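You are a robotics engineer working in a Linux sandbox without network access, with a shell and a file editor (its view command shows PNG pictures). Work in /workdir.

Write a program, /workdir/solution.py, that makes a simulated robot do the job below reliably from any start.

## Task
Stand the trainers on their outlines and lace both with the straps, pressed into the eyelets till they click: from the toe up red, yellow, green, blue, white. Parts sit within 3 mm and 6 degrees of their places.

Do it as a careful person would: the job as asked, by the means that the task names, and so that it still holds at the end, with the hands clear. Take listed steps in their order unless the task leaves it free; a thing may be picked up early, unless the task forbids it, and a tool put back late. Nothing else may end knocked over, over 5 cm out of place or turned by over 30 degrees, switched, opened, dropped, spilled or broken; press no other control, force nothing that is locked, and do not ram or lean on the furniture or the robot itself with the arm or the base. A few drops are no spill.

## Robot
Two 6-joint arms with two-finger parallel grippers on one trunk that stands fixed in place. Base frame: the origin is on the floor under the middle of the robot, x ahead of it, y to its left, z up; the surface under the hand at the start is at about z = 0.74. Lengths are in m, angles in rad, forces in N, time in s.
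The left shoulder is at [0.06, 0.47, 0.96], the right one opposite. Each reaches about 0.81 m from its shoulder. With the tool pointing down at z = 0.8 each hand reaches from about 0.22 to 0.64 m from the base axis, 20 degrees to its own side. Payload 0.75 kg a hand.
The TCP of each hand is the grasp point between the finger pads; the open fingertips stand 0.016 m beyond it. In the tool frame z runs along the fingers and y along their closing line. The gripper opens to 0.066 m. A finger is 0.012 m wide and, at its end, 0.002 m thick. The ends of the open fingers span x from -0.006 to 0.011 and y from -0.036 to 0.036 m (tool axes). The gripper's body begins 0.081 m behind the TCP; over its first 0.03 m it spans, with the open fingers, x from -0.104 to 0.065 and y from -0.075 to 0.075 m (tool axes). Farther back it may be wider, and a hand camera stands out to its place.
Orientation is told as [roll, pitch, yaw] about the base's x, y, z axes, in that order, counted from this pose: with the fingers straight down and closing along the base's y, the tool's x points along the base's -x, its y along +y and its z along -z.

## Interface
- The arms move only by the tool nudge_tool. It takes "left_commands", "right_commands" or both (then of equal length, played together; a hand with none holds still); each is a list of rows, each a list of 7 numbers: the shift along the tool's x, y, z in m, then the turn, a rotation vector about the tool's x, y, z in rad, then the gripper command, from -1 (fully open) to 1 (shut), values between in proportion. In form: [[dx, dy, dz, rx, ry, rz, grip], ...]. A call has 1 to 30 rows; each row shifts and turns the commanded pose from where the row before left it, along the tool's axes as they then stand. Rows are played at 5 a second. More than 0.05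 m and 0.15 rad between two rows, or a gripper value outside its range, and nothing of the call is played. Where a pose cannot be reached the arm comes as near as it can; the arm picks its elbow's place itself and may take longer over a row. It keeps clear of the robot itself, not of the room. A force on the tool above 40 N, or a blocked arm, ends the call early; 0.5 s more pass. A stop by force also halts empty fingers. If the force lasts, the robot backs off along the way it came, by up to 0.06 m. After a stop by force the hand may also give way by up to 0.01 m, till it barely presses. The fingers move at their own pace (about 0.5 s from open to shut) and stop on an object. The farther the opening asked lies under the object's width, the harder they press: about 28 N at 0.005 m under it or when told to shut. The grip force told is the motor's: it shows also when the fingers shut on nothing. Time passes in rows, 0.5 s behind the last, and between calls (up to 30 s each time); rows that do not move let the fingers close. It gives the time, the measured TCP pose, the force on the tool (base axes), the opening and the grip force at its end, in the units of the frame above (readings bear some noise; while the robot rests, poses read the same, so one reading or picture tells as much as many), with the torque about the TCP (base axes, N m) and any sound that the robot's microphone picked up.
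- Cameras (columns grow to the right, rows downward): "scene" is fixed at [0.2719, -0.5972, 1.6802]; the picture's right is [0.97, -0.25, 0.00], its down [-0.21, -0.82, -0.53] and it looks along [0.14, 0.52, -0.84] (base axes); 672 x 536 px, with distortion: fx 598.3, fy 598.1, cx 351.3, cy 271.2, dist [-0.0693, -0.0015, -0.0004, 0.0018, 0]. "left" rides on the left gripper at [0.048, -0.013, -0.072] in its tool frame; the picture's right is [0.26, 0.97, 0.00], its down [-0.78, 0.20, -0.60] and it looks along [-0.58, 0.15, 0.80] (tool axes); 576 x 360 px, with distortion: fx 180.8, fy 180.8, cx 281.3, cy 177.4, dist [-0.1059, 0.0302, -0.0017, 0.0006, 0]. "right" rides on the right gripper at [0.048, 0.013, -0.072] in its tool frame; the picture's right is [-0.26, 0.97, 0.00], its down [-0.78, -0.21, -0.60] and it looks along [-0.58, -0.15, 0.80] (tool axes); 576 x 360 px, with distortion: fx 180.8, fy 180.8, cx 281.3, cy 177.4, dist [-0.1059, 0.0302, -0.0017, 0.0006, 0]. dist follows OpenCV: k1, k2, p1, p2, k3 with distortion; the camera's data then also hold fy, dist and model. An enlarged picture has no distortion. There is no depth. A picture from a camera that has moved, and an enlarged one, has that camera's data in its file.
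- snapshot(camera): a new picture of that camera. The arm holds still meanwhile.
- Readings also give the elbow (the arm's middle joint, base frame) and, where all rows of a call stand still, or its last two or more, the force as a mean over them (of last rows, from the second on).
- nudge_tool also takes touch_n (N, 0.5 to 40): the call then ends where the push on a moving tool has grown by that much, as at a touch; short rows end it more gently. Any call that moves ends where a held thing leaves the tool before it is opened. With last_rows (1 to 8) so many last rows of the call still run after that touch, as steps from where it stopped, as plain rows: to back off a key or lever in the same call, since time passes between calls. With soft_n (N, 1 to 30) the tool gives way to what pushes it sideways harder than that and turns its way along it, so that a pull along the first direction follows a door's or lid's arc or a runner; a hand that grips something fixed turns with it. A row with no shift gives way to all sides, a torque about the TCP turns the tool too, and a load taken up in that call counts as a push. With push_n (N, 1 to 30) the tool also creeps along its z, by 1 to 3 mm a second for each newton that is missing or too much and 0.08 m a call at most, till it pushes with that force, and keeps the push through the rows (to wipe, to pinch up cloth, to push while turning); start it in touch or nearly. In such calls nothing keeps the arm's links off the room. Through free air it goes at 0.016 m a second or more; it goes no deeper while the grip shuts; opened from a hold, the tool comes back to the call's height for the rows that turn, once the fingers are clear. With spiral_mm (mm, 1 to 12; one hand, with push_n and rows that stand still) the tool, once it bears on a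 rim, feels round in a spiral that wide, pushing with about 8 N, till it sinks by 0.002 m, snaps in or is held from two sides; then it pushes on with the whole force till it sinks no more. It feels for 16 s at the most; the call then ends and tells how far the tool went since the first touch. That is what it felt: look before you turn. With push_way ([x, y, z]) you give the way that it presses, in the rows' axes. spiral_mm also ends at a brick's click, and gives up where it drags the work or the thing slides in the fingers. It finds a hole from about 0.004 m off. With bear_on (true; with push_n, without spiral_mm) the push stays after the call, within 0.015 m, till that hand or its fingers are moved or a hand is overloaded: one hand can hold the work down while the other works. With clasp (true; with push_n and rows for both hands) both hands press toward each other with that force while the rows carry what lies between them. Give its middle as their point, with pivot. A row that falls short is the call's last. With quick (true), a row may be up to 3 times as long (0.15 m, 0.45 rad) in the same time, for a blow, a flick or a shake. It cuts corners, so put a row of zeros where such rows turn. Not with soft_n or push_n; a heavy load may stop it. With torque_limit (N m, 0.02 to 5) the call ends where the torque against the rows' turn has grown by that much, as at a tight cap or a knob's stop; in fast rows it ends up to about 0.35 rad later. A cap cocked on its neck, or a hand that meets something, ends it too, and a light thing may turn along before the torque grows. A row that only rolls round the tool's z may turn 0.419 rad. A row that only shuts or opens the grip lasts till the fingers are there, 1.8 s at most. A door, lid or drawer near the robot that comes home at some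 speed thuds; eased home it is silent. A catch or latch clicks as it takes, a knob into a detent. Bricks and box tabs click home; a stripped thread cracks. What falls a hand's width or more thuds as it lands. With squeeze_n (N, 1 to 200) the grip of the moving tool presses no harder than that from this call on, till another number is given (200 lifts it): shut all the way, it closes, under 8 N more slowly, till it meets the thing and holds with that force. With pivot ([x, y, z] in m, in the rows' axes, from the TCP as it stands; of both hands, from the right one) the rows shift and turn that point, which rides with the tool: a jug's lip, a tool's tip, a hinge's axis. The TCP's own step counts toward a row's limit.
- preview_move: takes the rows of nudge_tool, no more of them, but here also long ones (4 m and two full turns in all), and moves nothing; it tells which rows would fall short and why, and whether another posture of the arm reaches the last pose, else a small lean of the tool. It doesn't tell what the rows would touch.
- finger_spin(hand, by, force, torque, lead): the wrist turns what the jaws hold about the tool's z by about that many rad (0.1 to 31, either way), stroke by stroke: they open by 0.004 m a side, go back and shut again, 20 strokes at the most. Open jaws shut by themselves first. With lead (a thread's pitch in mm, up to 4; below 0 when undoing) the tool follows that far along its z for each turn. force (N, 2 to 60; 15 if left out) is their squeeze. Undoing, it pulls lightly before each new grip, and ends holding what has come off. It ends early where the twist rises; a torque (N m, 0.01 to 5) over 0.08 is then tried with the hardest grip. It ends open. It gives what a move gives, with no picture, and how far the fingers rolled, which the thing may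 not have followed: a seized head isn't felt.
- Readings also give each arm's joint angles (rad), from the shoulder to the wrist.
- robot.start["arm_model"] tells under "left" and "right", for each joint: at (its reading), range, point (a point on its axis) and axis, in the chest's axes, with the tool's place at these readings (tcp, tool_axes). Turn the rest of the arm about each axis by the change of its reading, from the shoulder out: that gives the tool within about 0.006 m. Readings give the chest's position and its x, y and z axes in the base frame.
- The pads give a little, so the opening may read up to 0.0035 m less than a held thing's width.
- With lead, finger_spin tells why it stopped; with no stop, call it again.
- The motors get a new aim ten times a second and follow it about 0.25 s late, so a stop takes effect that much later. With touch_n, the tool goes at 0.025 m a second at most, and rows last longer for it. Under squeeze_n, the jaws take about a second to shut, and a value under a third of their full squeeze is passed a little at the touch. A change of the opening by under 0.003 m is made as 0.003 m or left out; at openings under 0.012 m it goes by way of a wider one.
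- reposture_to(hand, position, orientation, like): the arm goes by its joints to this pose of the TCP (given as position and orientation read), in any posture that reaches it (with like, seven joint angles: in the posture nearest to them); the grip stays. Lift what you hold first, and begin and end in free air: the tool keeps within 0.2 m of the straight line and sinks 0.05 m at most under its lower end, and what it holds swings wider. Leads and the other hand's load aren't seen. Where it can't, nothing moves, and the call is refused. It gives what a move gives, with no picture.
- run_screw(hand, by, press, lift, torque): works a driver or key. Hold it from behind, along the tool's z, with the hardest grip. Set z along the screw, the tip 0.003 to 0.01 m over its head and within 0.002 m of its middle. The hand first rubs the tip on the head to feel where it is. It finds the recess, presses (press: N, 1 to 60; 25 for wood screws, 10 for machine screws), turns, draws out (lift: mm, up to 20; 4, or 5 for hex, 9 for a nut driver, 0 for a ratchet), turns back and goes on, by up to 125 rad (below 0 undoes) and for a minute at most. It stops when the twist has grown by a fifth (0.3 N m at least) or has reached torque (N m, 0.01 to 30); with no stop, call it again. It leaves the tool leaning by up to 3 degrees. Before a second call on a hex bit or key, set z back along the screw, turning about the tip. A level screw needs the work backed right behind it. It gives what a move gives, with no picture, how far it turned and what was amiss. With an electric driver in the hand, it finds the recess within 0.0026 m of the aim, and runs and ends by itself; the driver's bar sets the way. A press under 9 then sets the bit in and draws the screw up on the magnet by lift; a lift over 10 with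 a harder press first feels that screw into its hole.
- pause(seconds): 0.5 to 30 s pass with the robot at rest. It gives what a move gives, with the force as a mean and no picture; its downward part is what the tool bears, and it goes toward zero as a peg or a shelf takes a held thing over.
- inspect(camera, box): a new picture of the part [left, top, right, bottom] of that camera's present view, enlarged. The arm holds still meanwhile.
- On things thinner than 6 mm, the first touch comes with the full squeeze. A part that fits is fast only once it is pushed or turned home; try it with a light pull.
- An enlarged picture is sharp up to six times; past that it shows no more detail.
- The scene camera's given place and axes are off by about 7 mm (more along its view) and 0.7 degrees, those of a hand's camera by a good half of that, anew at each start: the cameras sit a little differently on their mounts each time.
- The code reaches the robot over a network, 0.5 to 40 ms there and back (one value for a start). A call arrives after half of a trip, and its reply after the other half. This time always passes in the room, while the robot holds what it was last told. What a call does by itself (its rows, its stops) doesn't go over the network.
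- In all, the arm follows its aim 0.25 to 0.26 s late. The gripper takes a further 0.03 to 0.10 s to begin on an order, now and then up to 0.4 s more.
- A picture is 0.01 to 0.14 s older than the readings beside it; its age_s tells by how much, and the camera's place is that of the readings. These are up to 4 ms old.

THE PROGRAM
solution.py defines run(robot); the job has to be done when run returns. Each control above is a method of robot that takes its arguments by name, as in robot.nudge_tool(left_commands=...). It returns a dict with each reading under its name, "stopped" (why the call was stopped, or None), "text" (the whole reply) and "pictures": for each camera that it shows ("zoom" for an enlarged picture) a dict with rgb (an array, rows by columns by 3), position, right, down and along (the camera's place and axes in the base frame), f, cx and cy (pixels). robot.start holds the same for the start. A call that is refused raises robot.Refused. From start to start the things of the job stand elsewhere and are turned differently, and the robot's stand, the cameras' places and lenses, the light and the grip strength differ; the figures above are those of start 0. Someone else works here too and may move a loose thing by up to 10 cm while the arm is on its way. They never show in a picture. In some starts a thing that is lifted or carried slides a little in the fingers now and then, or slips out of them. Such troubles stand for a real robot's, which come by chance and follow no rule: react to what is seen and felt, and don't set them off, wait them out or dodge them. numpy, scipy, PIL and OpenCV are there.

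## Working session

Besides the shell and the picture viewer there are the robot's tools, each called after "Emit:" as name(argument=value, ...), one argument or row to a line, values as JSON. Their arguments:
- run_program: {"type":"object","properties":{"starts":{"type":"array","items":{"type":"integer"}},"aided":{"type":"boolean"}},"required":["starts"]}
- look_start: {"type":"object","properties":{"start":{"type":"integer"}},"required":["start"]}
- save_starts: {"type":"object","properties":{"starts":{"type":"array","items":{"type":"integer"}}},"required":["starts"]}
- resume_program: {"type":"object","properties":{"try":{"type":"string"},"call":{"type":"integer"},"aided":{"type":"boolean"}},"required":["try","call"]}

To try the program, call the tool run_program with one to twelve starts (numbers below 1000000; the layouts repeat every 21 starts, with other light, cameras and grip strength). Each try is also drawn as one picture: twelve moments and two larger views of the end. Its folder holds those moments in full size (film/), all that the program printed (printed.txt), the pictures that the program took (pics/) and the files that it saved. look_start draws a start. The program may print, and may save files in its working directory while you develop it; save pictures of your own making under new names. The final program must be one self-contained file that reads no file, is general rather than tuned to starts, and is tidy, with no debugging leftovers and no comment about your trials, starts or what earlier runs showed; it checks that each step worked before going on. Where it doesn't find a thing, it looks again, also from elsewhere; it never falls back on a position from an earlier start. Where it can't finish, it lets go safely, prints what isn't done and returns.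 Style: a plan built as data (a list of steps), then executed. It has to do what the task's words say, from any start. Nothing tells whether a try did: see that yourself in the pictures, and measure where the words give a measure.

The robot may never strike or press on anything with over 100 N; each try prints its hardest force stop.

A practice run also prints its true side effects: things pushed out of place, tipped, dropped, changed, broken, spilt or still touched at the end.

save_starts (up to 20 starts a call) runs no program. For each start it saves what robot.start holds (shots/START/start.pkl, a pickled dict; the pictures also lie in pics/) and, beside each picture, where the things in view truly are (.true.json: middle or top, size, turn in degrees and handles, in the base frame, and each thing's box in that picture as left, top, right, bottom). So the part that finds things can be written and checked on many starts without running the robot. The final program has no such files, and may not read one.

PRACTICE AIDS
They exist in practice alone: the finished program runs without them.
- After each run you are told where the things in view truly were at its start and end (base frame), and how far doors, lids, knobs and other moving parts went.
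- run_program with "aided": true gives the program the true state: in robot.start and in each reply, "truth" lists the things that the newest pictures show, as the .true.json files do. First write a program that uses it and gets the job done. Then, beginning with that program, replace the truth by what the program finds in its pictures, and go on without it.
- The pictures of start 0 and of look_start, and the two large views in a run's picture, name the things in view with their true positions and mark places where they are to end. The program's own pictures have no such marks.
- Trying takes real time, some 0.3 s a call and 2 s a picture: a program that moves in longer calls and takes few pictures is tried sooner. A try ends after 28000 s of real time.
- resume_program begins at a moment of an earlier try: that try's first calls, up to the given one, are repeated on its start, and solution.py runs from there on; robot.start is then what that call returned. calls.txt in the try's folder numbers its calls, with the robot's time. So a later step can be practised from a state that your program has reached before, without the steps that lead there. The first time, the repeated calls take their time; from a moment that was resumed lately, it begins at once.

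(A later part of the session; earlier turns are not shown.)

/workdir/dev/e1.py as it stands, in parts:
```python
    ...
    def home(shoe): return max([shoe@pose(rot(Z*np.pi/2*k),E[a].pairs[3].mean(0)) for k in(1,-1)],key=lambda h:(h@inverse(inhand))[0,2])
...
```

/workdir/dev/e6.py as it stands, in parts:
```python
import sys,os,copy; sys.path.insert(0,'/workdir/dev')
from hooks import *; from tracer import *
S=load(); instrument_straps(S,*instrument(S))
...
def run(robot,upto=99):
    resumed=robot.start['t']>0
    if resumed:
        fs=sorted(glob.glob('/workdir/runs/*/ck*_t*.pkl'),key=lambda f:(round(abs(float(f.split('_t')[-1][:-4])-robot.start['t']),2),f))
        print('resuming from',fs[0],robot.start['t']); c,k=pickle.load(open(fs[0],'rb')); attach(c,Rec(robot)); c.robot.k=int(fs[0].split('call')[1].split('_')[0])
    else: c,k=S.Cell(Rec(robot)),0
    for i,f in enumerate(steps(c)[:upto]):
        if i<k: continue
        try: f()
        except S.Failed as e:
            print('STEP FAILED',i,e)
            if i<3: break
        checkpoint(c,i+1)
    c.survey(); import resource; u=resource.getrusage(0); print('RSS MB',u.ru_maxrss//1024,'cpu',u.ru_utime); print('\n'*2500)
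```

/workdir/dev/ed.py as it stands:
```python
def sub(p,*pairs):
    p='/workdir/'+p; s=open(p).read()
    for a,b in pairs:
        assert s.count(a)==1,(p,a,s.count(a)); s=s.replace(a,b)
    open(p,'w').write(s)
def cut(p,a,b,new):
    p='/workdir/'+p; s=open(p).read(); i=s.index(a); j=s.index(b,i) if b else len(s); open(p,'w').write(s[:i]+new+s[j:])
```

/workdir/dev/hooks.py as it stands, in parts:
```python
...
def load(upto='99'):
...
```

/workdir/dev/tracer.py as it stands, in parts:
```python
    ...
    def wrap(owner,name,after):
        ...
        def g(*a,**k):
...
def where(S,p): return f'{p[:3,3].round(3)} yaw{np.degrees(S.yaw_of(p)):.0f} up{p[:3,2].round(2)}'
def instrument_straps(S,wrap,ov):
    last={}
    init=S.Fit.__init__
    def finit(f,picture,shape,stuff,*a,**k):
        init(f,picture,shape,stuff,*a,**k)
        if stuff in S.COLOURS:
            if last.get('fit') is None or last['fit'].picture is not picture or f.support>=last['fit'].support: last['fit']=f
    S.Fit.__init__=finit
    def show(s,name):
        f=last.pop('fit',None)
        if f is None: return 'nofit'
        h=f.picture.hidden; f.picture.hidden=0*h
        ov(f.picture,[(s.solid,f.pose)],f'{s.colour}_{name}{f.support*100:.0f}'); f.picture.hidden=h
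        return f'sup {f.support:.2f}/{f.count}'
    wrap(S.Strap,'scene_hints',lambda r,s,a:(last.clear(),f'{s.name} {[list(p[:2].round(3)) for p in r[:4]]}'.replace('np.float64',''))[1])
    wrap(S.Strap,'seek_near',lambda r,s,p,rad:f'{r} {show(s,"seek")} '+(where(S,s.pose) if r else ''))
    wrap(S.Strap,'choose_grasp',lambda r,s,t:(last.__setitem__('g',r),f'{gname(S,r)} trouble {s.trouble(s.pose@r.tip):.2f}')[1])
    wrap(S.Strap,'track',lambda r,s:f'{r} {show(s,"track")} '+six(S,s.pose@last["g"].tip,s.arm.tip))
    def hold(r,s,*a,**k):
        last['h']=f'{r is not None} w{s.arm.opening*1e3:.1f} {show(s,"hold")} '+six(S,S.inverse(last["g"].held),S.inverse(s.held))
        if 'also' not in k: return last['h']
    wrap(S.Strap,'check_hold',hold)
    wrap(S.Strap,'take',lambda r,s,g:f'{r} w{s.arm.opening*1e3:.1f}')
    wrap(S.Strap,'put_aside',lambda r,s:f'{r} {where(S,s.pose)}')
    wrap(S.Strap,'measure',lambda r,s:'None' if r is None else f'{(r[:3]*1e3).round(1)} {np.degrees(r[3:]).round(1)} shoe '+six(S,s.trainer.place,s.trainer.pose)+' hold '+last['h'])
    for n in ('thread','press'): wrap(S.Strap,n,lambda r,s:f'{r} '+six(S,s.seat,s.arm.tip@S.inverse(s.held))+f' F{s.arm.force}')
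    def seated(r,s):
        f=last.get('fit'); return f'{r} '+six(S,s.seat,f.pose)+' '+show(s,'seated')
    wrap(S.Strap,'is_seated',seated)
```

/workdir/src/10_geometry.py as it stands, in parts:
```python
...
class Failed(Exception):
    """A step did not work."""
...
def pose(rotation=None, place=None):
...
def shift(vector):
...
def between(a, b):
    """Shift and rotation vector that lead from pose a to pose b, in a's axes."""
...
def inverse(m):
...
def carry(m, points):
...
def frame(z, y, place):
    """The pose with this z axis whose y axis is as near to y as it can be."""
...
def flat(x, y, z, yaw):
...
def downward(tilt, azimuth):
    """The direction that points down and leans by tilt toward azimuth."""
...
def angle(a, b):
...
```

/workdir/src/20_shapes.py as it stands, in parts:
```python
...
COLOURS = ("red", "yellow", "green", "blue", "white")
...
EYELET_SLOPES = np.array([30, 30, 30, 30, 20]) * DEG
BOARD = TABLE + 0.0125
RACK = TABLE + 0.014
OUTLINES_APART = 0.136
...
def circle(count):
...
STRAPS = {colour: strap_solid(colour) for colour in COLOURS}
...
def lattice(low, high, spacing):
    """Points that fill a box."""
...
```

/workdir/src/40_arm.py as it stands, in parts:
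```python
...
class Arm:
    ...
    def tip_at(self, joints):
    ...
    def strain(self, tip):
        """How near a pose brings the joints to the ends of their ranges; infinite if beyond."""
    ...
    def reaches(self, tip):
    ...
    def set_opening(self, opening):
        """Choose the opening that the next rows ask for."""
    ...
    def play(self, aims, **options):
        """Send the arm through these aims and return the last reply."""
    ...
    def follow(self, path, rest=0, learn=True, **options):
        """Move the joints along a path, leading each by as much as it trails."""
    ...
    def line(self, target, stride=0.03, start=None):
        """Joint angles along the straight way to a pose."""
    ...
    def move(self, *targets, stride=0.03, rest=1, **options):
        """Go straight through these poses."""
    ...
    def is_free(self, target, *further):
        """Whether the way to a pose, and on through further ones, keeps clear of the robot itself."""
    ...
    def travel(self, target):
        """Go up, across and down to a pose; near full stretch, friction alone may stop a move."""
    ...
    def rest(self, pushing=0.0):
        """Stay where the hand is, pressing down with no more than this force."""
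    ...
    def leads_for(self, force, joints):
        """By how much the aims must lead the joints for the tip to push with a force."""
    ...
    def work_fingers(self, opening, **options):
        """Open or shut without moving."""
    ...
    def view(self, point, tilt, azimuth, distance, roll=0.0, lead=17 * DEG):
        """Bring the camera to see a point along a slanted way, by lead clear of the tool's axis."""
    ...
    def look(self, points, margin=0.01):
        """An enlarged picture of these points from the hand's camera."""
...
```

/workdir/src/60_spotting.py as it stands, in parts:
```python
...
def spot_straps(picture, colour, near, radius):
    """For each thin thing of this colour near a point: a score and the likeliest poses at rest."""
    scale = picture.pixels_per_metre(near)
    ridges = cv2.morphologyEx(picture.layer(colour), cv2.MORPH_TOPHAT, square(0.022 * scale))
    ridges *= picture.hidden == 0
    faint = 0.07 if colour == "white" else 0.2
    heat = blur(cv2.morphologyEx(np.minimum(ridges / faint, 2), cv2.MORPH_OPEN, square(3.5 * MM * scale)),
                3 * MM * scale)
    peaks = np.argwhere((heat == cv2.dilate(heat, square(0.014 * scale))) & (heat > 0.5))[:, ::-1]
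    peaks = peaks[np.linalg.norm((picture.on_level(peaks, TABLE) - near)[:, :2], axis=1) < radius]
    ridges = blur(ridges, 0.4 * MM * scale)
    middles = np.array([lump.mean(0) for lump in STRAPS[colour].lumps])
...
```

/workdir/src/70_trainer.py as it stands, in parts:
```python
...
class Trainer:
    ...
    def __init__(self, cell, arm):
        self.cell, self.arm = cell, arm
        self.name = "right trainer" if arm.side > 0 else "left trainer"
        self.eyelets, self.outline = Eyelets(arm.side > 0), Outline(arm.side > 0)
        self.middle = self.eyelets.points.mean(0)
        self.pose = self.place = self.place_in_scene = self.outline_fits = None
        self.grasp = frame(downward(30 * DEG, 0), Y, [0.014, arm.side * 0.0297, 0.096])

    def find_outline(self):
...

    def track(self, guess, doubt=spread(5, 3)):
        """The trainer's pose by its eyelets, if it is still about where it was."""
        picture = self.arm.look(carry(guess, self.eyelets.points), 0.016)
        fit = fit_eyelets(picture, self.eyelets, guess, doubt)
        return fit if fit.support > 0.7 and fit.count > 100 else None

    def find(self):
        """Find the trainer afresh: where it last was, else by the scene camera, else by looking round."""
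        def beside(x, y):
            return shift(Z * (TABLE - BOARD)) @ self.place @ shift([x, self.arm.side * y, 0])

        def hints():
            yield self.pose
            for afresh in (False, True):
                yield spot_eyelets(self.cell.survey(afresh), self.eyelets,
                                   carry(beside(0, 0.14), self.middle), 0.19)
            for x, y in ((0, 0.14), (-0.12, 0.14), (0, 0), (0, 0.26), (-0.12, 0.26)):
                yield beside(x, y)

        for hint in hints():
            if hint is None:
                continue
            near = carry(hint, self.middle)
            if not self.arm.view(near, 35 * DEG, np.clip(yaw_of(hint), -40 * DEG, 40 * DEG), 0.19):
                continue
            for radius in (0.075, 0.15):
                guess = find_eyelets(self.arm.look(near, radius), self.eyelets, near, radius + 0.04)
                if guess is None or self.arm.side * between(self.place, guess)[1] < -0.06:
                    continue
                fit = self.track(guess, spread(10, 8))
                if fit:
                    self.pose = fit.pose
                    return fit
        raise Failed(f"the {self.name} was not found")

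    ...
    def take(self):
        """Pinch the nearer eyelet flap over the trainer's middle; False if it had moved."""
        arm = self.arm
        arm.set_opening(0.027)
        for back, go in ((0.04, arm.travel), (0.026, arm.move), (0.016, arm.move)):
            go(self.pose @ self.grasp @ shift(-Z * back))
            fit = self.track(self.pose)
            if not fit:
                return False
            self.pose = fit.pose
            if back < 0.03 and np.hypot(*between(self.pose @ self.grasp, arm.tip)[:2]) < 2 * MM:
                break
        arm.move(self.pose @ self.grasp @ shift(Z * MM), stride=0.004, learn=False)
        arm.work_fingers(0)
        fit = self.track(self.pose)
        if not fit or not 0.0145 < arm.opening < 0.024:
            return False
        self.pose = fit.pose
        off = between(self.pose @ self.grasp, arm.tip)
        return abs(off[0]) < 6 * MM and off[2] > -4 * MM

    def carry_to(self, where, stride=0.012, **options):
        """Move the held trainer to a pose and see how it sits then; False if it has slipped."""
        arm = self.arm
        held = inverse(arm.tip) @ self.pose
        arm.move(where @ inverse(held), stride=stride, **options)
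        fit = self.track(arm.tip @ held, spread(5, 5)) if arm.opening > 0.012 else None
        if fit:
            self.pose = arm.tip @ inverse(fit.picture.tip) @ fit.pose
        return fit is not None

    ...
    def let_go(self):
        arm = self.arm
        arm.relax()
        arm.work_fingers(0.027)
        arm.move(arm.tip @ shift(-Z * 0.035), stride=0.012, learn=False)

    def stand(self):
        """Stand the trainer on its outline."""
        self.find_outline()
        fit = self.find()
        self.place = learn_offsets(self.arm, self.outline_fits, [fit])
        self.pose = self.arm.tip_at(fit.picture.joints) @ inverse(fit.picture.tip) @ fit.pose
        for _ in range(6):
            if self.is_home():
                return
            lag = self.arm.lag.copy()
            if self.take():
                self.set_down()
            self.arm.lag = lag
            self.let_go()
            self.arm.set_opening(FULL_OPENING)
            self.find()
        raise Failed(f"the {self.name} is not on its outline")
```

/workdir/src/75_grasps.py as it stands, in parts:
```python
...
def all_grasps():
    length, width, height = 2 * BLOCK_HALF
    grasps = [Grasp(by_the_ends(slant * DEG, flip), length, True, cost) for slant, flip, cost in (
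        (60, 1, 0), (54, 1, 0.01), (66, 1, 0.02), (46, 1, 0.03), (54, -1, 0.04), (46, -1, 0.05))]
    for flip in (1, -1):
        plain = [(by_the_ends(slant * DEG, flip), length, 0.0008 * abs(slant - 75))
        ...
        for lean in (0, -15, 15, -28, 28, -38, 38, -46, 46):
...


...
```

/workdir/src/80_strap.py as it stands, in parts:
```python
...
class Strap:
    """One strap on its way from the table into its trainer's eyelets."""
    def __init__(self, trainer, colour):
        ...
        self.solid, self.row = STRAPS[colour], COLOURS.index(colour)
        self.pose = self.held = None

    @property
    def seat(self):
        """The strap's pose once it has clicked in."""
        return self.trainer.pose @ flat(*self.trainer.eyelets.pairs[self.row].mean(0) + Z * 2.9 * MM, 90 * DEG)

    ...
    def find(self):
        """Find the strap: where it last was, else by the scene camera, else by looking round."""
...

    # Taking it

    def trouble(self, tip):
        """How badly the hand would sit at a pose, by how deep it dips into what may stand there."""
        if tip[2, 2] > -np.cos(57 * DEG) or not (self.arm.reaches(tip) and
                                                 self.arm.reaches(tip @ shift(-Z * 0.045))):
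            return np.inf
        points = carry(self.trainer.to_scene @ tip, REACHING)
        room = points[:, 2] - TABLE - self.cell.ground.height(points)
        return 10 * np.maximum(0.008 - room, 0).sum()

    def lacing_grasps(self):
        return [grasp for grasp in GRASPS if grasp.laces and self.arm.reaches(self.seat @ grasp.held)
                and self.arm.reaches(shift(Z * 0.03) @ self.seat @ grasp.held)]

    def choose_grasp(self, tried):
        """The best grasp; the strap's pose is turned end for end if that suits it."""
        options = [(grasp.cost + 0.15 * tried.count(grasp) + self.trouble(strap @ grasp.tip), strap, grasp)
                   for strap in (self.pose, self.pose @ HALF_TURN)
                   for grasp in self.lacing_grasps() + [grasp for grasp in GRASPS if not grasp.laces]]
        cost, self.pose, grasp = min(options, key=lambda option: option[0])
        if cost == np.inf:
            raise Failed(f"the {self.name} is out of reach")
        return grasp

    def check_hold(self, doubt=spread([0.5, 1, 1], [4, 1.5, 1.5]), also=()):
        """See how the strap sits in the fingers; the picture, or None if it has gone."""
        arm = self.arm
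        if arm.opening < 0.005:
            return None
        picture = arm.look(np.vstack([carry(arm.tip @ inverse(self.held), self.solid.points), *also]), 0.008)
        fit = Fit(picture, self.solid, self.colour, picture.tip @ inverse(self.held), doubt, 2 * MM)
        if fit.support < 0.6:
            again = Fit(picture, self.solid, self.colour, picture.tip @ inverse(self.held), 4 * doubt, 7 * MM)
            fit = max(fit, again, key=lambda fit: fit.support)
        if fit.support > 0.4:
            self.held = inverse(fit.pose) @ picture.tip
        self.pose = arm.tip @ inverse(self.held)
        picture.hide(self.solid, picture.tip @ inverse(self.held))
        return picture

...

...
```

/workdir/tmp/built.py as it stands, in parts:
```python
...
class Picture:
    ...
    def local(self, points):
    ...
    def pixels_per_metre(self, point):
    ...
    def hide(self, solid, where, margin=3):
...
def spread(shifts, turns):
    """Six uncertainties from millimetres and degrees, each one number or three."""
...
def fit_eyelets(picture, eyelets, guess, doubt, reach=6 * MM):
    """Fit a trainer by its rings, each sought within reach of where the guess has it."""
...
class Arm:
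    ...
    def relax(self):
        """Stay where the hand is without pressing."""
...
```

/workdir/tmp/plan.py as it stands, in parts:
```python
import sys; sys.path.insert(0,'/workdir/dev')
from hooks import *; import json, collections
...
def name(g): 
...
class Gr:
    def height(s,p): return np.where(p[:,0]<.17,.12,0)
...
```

View /workdir/tmp/a.png

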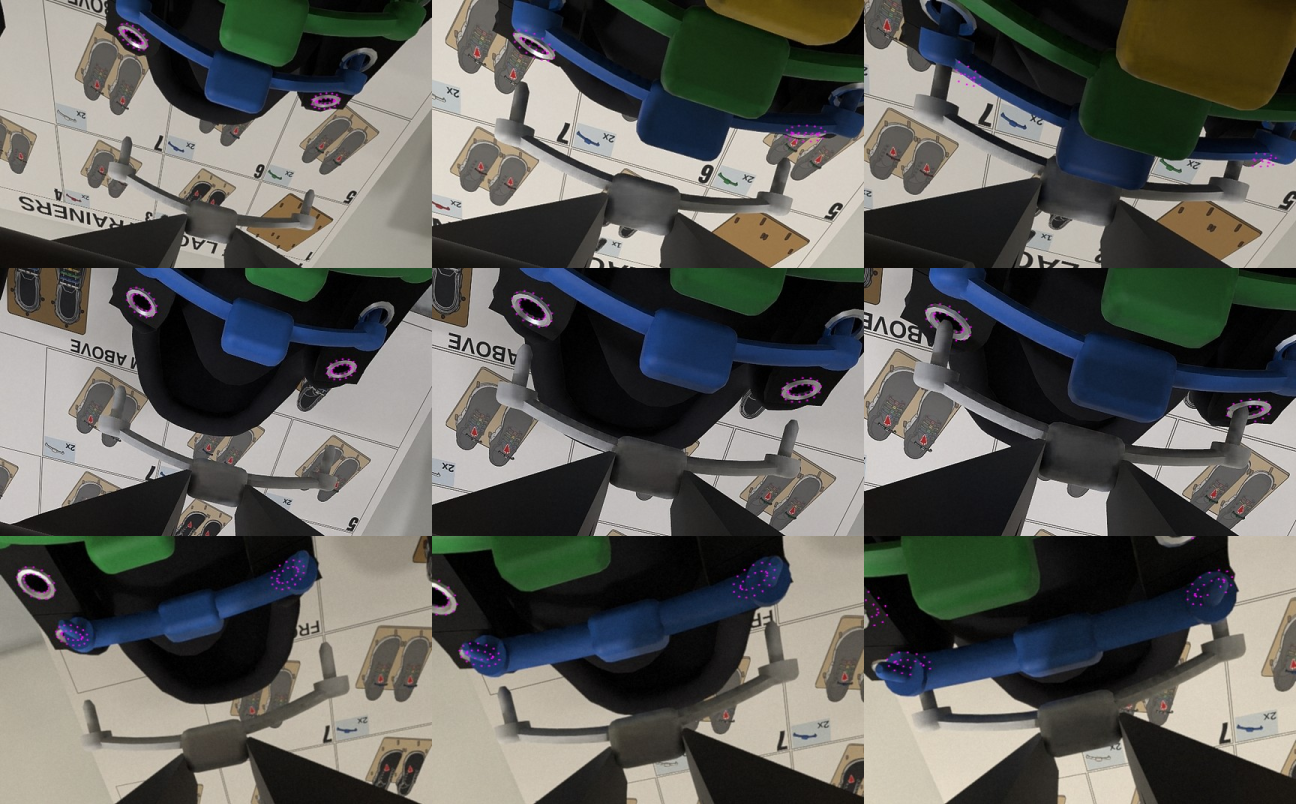

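```bash
cd /workdir; cat > tmp/edit1.py <<'EOF'
import sys; sys.path.insert(0,'/workdir/dev')
from ed import *
sub('src/70_trainer.py',
('''        self.pose = self.place = self.place_in_scene = self.outline_fits = None
        self.grasp = frame(downward(30 * DEG, 0), Y, [0.014, arm.side * 0.0297, 0.096])
''','''        self.pose = self.place = self.place_in_scene = self.outline_fits = self.grasp = None
        self.seats = {colour: flat(*pair.mean(0) + Z * SEAT_HEIGHT, 90 * DEG)
                      for colour, pair in zip(COLOURS, self.eyelets.pairs)}
        self.laced = []
'''),
('''    def track(self, guess, doubt=spread(5, 3)):
        """The trainer's pose by its eyelets, if it is still about where it was."""
        picture = self.arm.look(carry(guess, self.eyelets.points), 0.016)
        fit = fit_eyelets(picture, self.eyelets, guess, doubt)
        return fit if fit.support > 0.7 and fit.count > 100 else None
''','''    def fit(self, picture, guess, doubt):
        """Fit the eyelets that the straps laced so far leave in view."""
        for colour in self.laced:
            picture.hide(STRAPS[colour], guess @ self.seats[colour])
        return fit_eyelets(picture, self.eyelets, guess, doubt)

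    def track(self, guess, doubt=spread(5, 3)):
        """The trainer's pose by its eyelets, if it is still about where it was."""
        fit = self.fit(self.arm.look(carry(guess, self.eyelets.points), 0.016), guess, doubt)
        return fit if fit.support > 0.7 - 0.03 * len(self.laced) and fit.count > 100 - 16 * len(self.laced) else None
'''),
('''        arm = self.arm
        arm.set_opening(0.027)
''','''        arm = self.arm
        grasps = [frame(downward(tilt * DEG, 0), Y, [0.014, arm.side * 0.0297, 0.096]) for tilt in (30, 20, 10, 40)]
        self.grasp = min(grasps, key=lambda grasp: sum(
            arm.strain(shift(Z * height) @ where @ grasp) for where in (self.pose, self.place) for height in (0, 0.06)))
        arm.set_opening(0.027)
'''),
('self.pose = arm.tip @ inverse(fit.picture.tip) @ fit.pose\n        return fit is not None','self.pose = fit.pose\n        return fit is not None'),
('        arm.relax()\n','        arm.rest()\n'),
('self.pose = self.arm.tip_at(fit.picture.joints) @ inverse(fit.picture.tip) @ fit.pose','self.pose = self.arm.tip @ self.arm.mount @ inverse(fit.picture.pose) @ fit.pose'),
)
sub('src/20_shapes.py',('BOARD = TABLE + 0.0125\n','SEAT_HEIGHT = 2.9 * MM\nBOARD = TABLE + 0.0125\n'))
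sub('src/60_spotting.py',('''    scale = picture.pixels_per_metre(near)
    ridges''','''    scale = picture.f / max(picture.local(near)[2], 0.05)
    ridges'''))
sub('src/75_grasps.py',('''        (60, 1, 0), (54, 1, 0.01), (66, 1, 0.02), (46, 1, 0.03), (54, -1, 0.04), (46, -1, 0.05))]''',
'''        (54, 1, 0), (50, 1, 0.01), (60, 1, 0.02), (46, 1, 0.03), (66, 1, 0.1), (54, -1, 0.15), (46, -1, 0.2))]'''))
EOF
python tmp/edit1.py; cat tmp/plan.py; grep -v '^$' runs/019_start0/printed.txt | sed -n '/checkpoint 11 /,/checkpoint 12 /p' | sed 's/  */ /g' | cut -c1-150 | head -32
```

```text
import sys; sys.path.insert(0,'/workdir/dev')
from hooks import *; import json, collections
S=load()
for g in S.GRASPS[:6]: print((g.held[:3,3]*1e3).round(1),end=' ')
print(len(S.GRASPS),(S.by_the_ends(2.2,1)[:3,3]*1e3).round(1))
def name(g): 
    h=g.held; k='E' if abs(h[0,1])>.9 else 'H' if abs(h[2,1])>.9 else 'W'
    a=np.degrees(np.arctan2(-h[1,2],-h[2,2]) if k=='E' else np.arcsin(h[0,2]))
    return f"{'*' if g.laces else ''}{k}{a:.0f}{'+' if h[:3,1].sum()>0 else '-'}{'~' if S.angle(g.tip,g.held)>.01 else ''}"
class Gr:
    def height(s,p): return np.where(p[:,0]<.17,.12,0)
cnt=collections.Counter(); t0=time.time()
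for s in range(20):
    class B: start=pickle.load(open(f'shots/{s}/start.pkl','rb'))
    c=S.Cell(B); c.ground=Gr(); T=json.load(open(f'/workdir/shots/{s}/pics/000_scene.true.json'))['things']; yb=-.03+.05*(s==7)
    for t in T:
        if 'strap' not in t['name']: continue
        tr=c.trainers['right' if t['centre'][1]>yb+.03 else 'left']; tr.pose=tr.place=tr.place_in_scene=S.flat(.56,yb+tr.arm.side*.068,.7525,0)
        st=S.Strap(tr,t['name'].split()[0])
        for flip in (0,1):
            st.pose=S.flat(*t['centre'],np.radians(t['yaw']+180*flip))@(S.pose(S.rot(S.X*np.pi/2)) if t['tilt']>45 else S.shift([0,0,-.0032]))
            try: g=st.choose_grasp([]); cnt[name(g)]+=1
            except S.Failed: print('unreachable',s,t['name'],t['centre'],t['yaw'],flip)
print(cnt.most_common(),time.time()-t0)
for tr in c.trainers.values():
    for col in S.COLOURS: print([name(g) for g in S.Strap(tr,col).lacing_grasps()])
== checkpoint 11 call 416 t 505.9
511s scene_hints blue strap of the right trainer [[(0.476), (0.291)], [(0.504), (0.439)], [(0.709), (0.528)], [(0.39), (0.412)]]
516s seek_near True sup 0.96/128 [0.481 0.298 0.754] yaw90 up[-0.01 -0.01 1. ]
516s choose_grasp S-wid slant-0 lean28 flip1 askew0 trouble 0.00
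522s track True sup 0.85/129 [ 5.6 1.1 -41.8] [ 0.9 -2. -0.3]
523s track True sup 0.82/127 [ 0.7 -0.1 -25.3] [ 0.8 -0.8 -0.3]
524s track True sup 0.78/120 [ 0.5 -0.9 -12.8] [ 0.3 0.4 -0. ]
528s check_hold True w7.8 sup 0.89/102 [ 0.7 -0.3 2.8] [-0.8 -1. 0.1]
528s take True w7.8
541s check_hold True w7.8 sup 0.89/101 [ 1. -0.4 2.8] [-0.5 -1.6 0.2]
546s put_aside True [0.439 0.165 0.74 ] yaw-100 up[-0.01 0.02 1. ]
546s choose_grasp L-ends slant54 lean0 flip1 askew0 trouble 0.00
554s track True sup 0.55/146 [ 8.2 -0.1 -45.8] [-0.3 2.7 -0.3]
555s track True sup 0.98/301 [ -1.3 3. -20.3] [ 0. -3.8 0.8]
556s track True sup 0.98/288 [ -4.1 0.8 -14.1] [-0.6 -1.1 0.5]
557s track True sup 0.99/286 [ 0.3 1. -9.8] [-0.3 0. 0.1]
560s take False w0.0
568s seek_near True sup 0.95/160 [0.455 0.162 0.743] yaw81 up[ 0.99 -0.16 0. ]
568s choose_grasp S-hgt slant90 lean0 flip-1 askew0 trouble 0.00
573s track True sup 0.95/185 [ 2.5 -2.2 -40.3] [ 0.1 -0.2 0. ]
575s track True sup 0.95/191 [ -0.3 0.1 -23.8] [ 0.1 -0.2 -0.2]
576s track True sup 0.97/189 [ 0. -2.3 -14.1] [ 0.7 0.2 -0.1]
577s track True sup 0.95/189 [ 0.8 -1. -8.5] [ 0.4 0.1 -0.2]
581s check_hold True w9.9 sup 0.98/165 [-1.1 -0.3 -0.1] [ 0.3 -0.1 0.2]
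581s take True w9.9
588s check_hold True w9.9 sup 0.96/163 [-1.1 -0.4 -0.1] [ 0.3 -0.1 0.2]
593s put_aside True [0.436 0.17 0.744] yaw100 up[0.98 0.18 0. ]
593s choose_grasp L-ends slant60 lean0 flip1 askew0 trouble 0.00
599s track True sup 0.98/279 [ 1.1 5.3 -44.6] [-0.1 0.5 0.2]
600s track True sup 0.97/278 [ -2.2 0.5 -24.4] [ 0. -0.3 -0. ]
601s track True sup 0.91/261 [ -1.3 -0.1 -11.7] [ 0.2 -0.7 -0.3]
606s check_hold True w15.0 sup 0.93/296 [-0.1 -0.4 -2.7] [-0.1 0.9 0. ]
```

```bash
cd /workdir; cat > tmp/edit2.py <<'EOF'
import sys; sys.path.insert(0,'/workdir/dev')
from ed import *
f='src/80_strap.py'
sub(f,('''        return self.trainer.pose @ flat(*self.trainer.eyelets.pairs[self.row].mean(0) + Z * 2.9 * MM, 90 * DEG)''',
'''        return self.trainer.pose @ self.trainer.seats[self.colour]'''))
cut(f,'    # Taking it\n',None,'''    # Taking it

    def trouble(self, tip):
        """How badly the hand would sit at a pose: near the arm's limits, or deep in what may stand there."""
        if tip[2, 2] > -np.cos(57 * DEG):
            return np.inf
        strain = self.arm.strain(tip) + self.arm.strain(tip @ shift(-Z * 0.045))
        if strain == np.inf:
            return strain
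        points = carry(self.trainer.to_scene @ tip, REACHING)
        room = points[:, 2] - TABLE - self.cell.ground.height(points)
        return 0.15 * strain + 10 * np.maximum(0.008 - room, 0).sum()

    def lacing_strain(self, held):
        return sum(self.arm.strain(shift(Z * height) @ self.seat @ held) for height in (0, 0.03))

    def lacing_grasps(self):
        """The grasps that can set this strap into its eyelets, each with its cost."""
        costs = {grasp: grasp.cost + 0.3 * self.lacing_strain(grasp.held) for grasp in GRASPS if grasp.laces}
        return {grasp: cost for grasp, cost in costs.items() if cost < np.inf}

    def cheapest_free(self, options):
        """Of options (cost, tip, ...), the cheapest at which the arm keeps clear of the robot itself."""
        blocked = []
        for option in sorted((option for option in options if option[0] < np.inf), key=lambda option: option[0]):
            tip = option[1]
            if len(blocked) < 40 and not any(gap(tip, other) < 0.02 and angle(tip, other) < 0.25 for other in blocked):
                if self.arm.is_free(tip @ shift(-Z * 0.045), shift(-Z * 0.003) @ tip):
                    return option
                blocked.append(tip)
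        raise Failed(f"the {self.name} is out of reach")

    def choose_grasp(self, tried):
        """The best grasp; the strap's pose is turned end for end if that suits it."""
        costs = {grasp: grasp.cost for grasp in GRASPS if not grasp.laces} | self.lacing_grasps()
        _, _, self.pose, grasp = self.cheapest_free(
            (cost + 0.15 * tried.count(grasp) + self.trouble(strap @ grasp.tip), strap @ grasp.tip, strap, grasp)
            for strap in (self.pose, self.pose @ HALF_TURN) for grasp, cost in costs.items())
        return grasp

    def check_hold(self, doubt=spread([0.5, 1, 1], [4, 1.5, 1.5]), also=()):
        """See how the strap sits in the fingers; the picture, or None if it has gone."""
        arm = self.arm
        if arm.opening < 0.005:
            return None
        guess = arm.tip @ inverse(self.held)
        picture = arm.look(np.vstack([carry(guess, self.solid.points), *also]), 0.008)
        fit = Fit(picture, self.solid, self.colour, guess, doubt, 2 * MM)
        if fit.support < 0.6:
            again = Fit(picture, self.solid, self.colour, guess, 4 * doubt, 7 * MM)
            fit = max(fit, again, key=lambda fit: fit.support)
        self.pose = fit.pose if fit.support > 0.4 else guess
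        self.held = inverse(self.pose) @ arm.tip
        picture.hide(self.solid, self.pose)
        return picture

    def take(self, grasp):
        """Close in on the strap, pinch it and lift it; False if that did not work."""
        arm = self.arm
        arm.set_opening(grasp.width + 0.01)
        for back, go in ((0.045, arm.travel), (0.024, arm.move), (0.013, arm.move), (0.009, arm.move)):
            target = self.pose @ grasp.tip @ shift(-Z * back)
            if not arm.reaches(target):
                return False
            go(target)
            if not self.track():
                return False
            if back < 0.02 and np.hypot(*between(self.pose @ grasp.tip, arm.tip)[:2]) < 1.6 * MM:
                break
        target = shift(-Z * MM) @ self.pose @ grasp.tip @ shift(Z * 0.5 * MM)
        arm.follow(arm.line(target, 0.004), rest=1, learn=False)
        arm.work_fingers(0)
        if not -3 * MM < arm.opening - grasp.width < 1.5 * MM:
            return False
        self.held = grasp.held
        arm.follow(arm.line(shift(Z * 0.03) @ arm.tip, 0.008), rest=1, learn=False)
        return self.check_hold(spread([1, 2, 2], [8, 3, 3])) is not None

    def is_fit_to_lace(self):
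        """Whether the strap is held squarely, by its block's ends, with the eyelets to come in view."""
        slant = np.arctan2(-self.held[1, 2], -self.held[2, 2])
        return (38 * DEG < slant < 69 * DEG and abs(self.held[0, 1]) > np.cos(10 * DEG)
                and self.lacing_strain(self.held) < np.inf)

    def open_fingers(self, pushing=0.0):
        self.arm.rest(pushing)
        self.arm.work_fingers(min(max(self.arm.opening, 0.012) + 0.009, FULL_OPENING))

    def back_off(self):
        self.arm.follow(self.arm.line(self.arm.tip @ shift(-Z * 0.025), 0.008), rest=1, learn=False)

    def places_aside(self):
        """Ways to leave the held strap on bare table: on its side, or on its pins so that it keels over."""
        grasps = self.lacing_grasps()
        for x, y in lattice([-0.28, 0.03], [-0.02, 0.24], 0.036):
            place = carry(self.trainer.place, [x, self.arm.side * y, 0]) * [1, 1, 0]
            around = carry(self.trainer.to_scene, place + np.vstack([circle(12) * r for r in (0.015, 0.03, 0.045)]))
            clutter = 30 * self.cell.ground.height(around).mean()
            for yaw in np.arange(0, 360, 20) * DEG if clutter < 0.5 else ():
                lying = flat(*place, yaw) @ RESTS[0]
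                cost = clutter + 0.1 * np.hypot(x + 0.1, y - 0.13) + min(
                    cost + self.trouble(end @ grasp.tip)
                    for grasp, cost in grasps.items() for end in (lying, lying @ HALF_TURN))
                for roll, toll in ((90, 0), (55, 0.3), (30, 0.4)) if cost < np.inf else ():
                    strap = flat(*place, yaw) @ pose(rot(X * roll * DEG))
                    strap[2, 3] = TABLE - carry(strap, self.solid.points)[:, 2].min()
                    for end in (strap, strap @ HALF_TURN):
                        yield cost + toll + self.trouble(end @ self.held), end @ self.held, end

    def put_aside(self):
        """Leave the held strap where it can be taken for lacing; whether its pose is still known."""
        arm = self.arm
        _, _, strap = self.cheapest_free(self.places_aside())
        arm.travel(shift(Z * 0.02) @ strap @ self.held)
        if self.check_hold() is None:
            return False
        arm.follow(arm.line(shift(-Z * MM) @ strap @ self.held, 0.005), rest=1, learn=False)
        self.pose = arm.tip @ inverse(self.held)
        self.pose[2, 3] = strap[2, 3]
        self.open_fingers()
        self.back_off()
        return abs(strap[2, 1]) > 0.95

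    # Lacing it

    def measure(self):
        """See the held strap and the eyelets together; its shift and turn from its seat, or None."""
        trainer = self.trainer
        picture = self.check_hold(also=carry(trainer.pose, trainer.eyelets.pairs[self.row:self.row + 3]))
        if picture is None:
            return None
        fit = trainer.fit(picture, trainer.pose, spread(4, 0.7))
        if fit.support > 0.55 and fit.count > 20:
            trainer.pose = fit.pose
            self.eyelets_seen = True
        return between(self.seat, self.pose)

    def lead_to(self, before, above, go=None, **options):
        """Move the held strap to a place before and above its seat, in millimetres, and measure."""
        (go or self.arm.move)(self.seat @ shift(MM * np.array([0, before, above])) @ self.held, **options)
        return self.measure()

    def has_clicked(self):
        return self.arm.sounds[-1:] == ["snap"]

    def press(self):
        """Push the threaded strap straight down, harder and harder, till it clicks."""
        arm = self.arm
        aim, leads = arm.aim, arm.leads_for(-Z, arm.joints)
        for force in range(4, 33, 4):
            if self.has_clicked() or arm.play([aim + force * leads] * 2)["stopped"]:
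                break

    def line_up(self):
        """Bring the pins to just over the eyelets; False if the strap has gone or sits badly."""
        for before, above in ((4, 17), (0, 12), (0, 11), (0, 10.5), (0, 10)):
            off = self.lead_to(before, above, stride=0.004)
            if off is None or not self.is_fit_to_lace():
                return False
            if np.hypot(*off[:2]) < 1.3 * MM and abs(off[5]) < 1.5 * DEG:
                break
        return True

    def thread(self):
        """Lower the pins into the eyelets, press, and let go if the strap has clicked in."""
        arm = self.arm
        arm.sounds.clear()
        self.eyelets_seen = False
        if self.lead_to(12, 26, arm.travel) is None:
            return False
        for _ in range(4):
            if not (self.line_up() and self.eyelets_seen):
                return False
            off = self.lead_to(0, -1.5, stride=0.003, learn=False)
            if off is None:
                return False
            threaded = np.hypot(*off[:2]) < 2.6 * MM and off[2] < 4 * MM and abs(off[3]) < 8 * DEG
            for _ in range(3 if threaded or self.has_clicked() else 0):
                self.press()
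                if not self.has_clicked():
                    break
                self.open_fingers(pushing=4)
                if self.has_clicked():
                    self.back_off()
                    return True
                arm.work_fingers(0)
            arm.rest()
            arm.move(shift(Z * 0.016) @ arm.tip, stride=0.005, learn=False)
        return False

    def is_seated(self):
        """Look whether the strap sits in its eyelets."""
        picture = self.arm.look(carry(self.seat, self.solid.points), 0.015)
        fit = Fit(picture, SEATED[self.colour], self.colour, self.seat, spread(4, 6), 3 * MM)
        off = between(self.seat, fit.pose)
        return fit.support > 0.25 and np.linalg.norm(off[:3]) < 6 * MM and np.linalg.norm(off[3:]) < 14 * DEG

    def lace(self):
        """Take the strap, set it into its eyelets and press it home."""
        arm, tried, known = self.arm, [], False
        for _ in range(10):
            if not known:
                self.find()
            grasp = self.choose_grasp(tried)
            tried.append(grasp)
            known = False
            if not self.take(grasp):
                self.open_fingers()
                self.back_off()
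            elif grasp.laces and self.is_fit_to_lace() and self.thread():
                if not (self.has_clicked() and self.is_seated()):
                    raise Failed(f"the {self.name} has not stayed in")
                self.trainer.laced.append(self.colour)
                return
            elif arm.opening > 0.005:
                known = self.put_aside()
        raise Failed(f"the {self.name} is not laced")


''')
sub(f,('        self.pose = self.held = None\n','        self.pose = self.held = None\n        self.eyelets_seen = False\n'))
sub('dev/e6.py',("import sys,os,copy; sys.path.insert(0,'/workdir/dev')\n","import sys,os,copy,ctypes; sys.path.insert(0,'/workdir/dev'); ctypes.CDLL('libc.so.6').mallopt(-3,1<<20)\n"),
 ("            if i<3: break\n","            if i<3: break\n            for a in c.arms.values():\n                if a.opening<.02: a.rest(); a.work_fingers(.03)\n"))
sub('dev/tracer.py',("    wrap(S.Strap,'take',","    wrap(S.Arm,'is_free',lambda r,a,t,*x:None if r else f'False {where(S,t)}')\n    wrap(S.Strap,'take',"))
sub('tmp/plan.py',("S=load()\n","S=load(); S.Arm.is_free=lambda *a:True\n"),("GRASPS[:6]","GRASPS[:7]"),("print([name(g) for g in S.Strap(tr,col).lacing_grasps()])","print([f'{name(g)} {c:.2f}' for g,c in S.Strap(tr,col).lacing_grasps().items()])"),
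 ("cnt[name(g)]+=1\n","cnt[name(g)]+=1; tb=st.trouble(st.pose@g.tip); tb>.15 and print(s,t['name'],t['centre'],flip,name(g),round(tb,2))\n"))
EOF
python tmp/edit2.py; python tmp/plan.py
```

```text
[ 0.  -1.2 12.2] [ 0.  -0.9 11.8] [ 0.  -1.6 12.7] [ 0.  -0.6 11.2] [ 0.  -2.1 13. ] [ 0.  -1.2 12.2] [ 0.  -0.6 11.2] 529 [ 0.  -1.2 19.1]
unreachable 3 blue lace strap [0.754, -0.291, 0.744] -87.0 1
4 white lace strap [0.621, 0.401, 0.744] 0 *E60+ 0.16
[('*E54+', 205), ('H0+', 32), ('*E46+', 30), ('*E50+', 29), ('*E60+', 12), ('H0-', 12), ('*E66+', 11), ('*E54-', 7), ('H-28+', 6), ('H28+', 5), ('H-38+', 4), ('E134+', 4), ('E124+', 3), ('E114+', 2), ('H46-', 2), ('H38-', 2), ('E114-', 2), ('H15+', 2), ('H28-', 2), ('E102+', 2), ('E134+~', 2), ('H15-', 1), ('H-15+', 1), ('H38+', 1), ('H-46+', 1), ('H-46+~', 1), ('H46-~', 1), ('E54+~', 1)] 77.36329746246338
['*E54+ 0.00', '*E50+ 0.01', '*E60+ 0.02', '*E46+ 0.03', '*E66+ 0.10', '*E54- 0.15', '*E46- 0.20']
['*E54+ 0.00', '*E50+ 0.01', '*E60+ 0.02', '*E46+ 0.03', '*E66+ 0.10', '*E54- 0.15', '*E46- 0.20']
['*E54+ 0.00', '*E50+ 0.01', '*E60+ 0.02', '*E46+ 0.03', '*E66+ 0.10', '*E54- 0.15', '*E46- 0.20']
['*E54+ 0.00', '*E50+ 0.01', '*E60+ 0.02', '*E46+ 0.03', '*E66+ 0.10', '*E54- 0.15', '*E46- 0.20']
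['*E54+ 0.00', '*E50+ 0.01', '*E60+ 0.02', '*E46+ 0.03', '*E66+ 0.10', '*E54- 0.15', '*E46- 0.20']
['*E54+ 0.00', '*E50+ 0.01', '*E60+ 0.02', '*E46+ 0.03', '*E66+ 0.10', '*E54- 0.15', '*E46- 0.20']
['*E54+ 0.00', '*E50+ 0.01', '*E60+ 0.02', '*E46+ 0.03', '*E66+ 0.10', '*E54- 0.15', '*E46- 0.20']
['*E54+ 0.00', '*E50+ 0.01', '*E60+ 0.02', '*E46+ 0.03', '*E66+ 0.10', '*E54- 0.15', '*E46- 0.20']
['*E54+ 0.00', '*E50+ 0.01', '*E60+ 0.02', '*E46+ 0.03', '*E66+ 0.10', '*E54- 0.15', '*E46- 0.20']
['*E54+ 0.00', '*E50+ 0.01', '*E60+ 0.02', '*E46+ 0.04', '*E66+ 0.10', '*E54- 0.15', '*E46- 0.20']
```

```bash
cd /workdir; cat > solution.py <<'EOF'
import sys; sys.path.insert(0,'/workdir/dev'); import e6
def run(robot): e6.run(robot)
EOF
df -h /workdir | tail -1; du -sh runs; free -m
```

```text
/dev/vda        252G  4.7G   77G   6% /
3.2G	runs
               total        used        free      shared  buff/cache   available
Mem:            3984         344        3550          13         313        3639
Swap:              0           0           0
```

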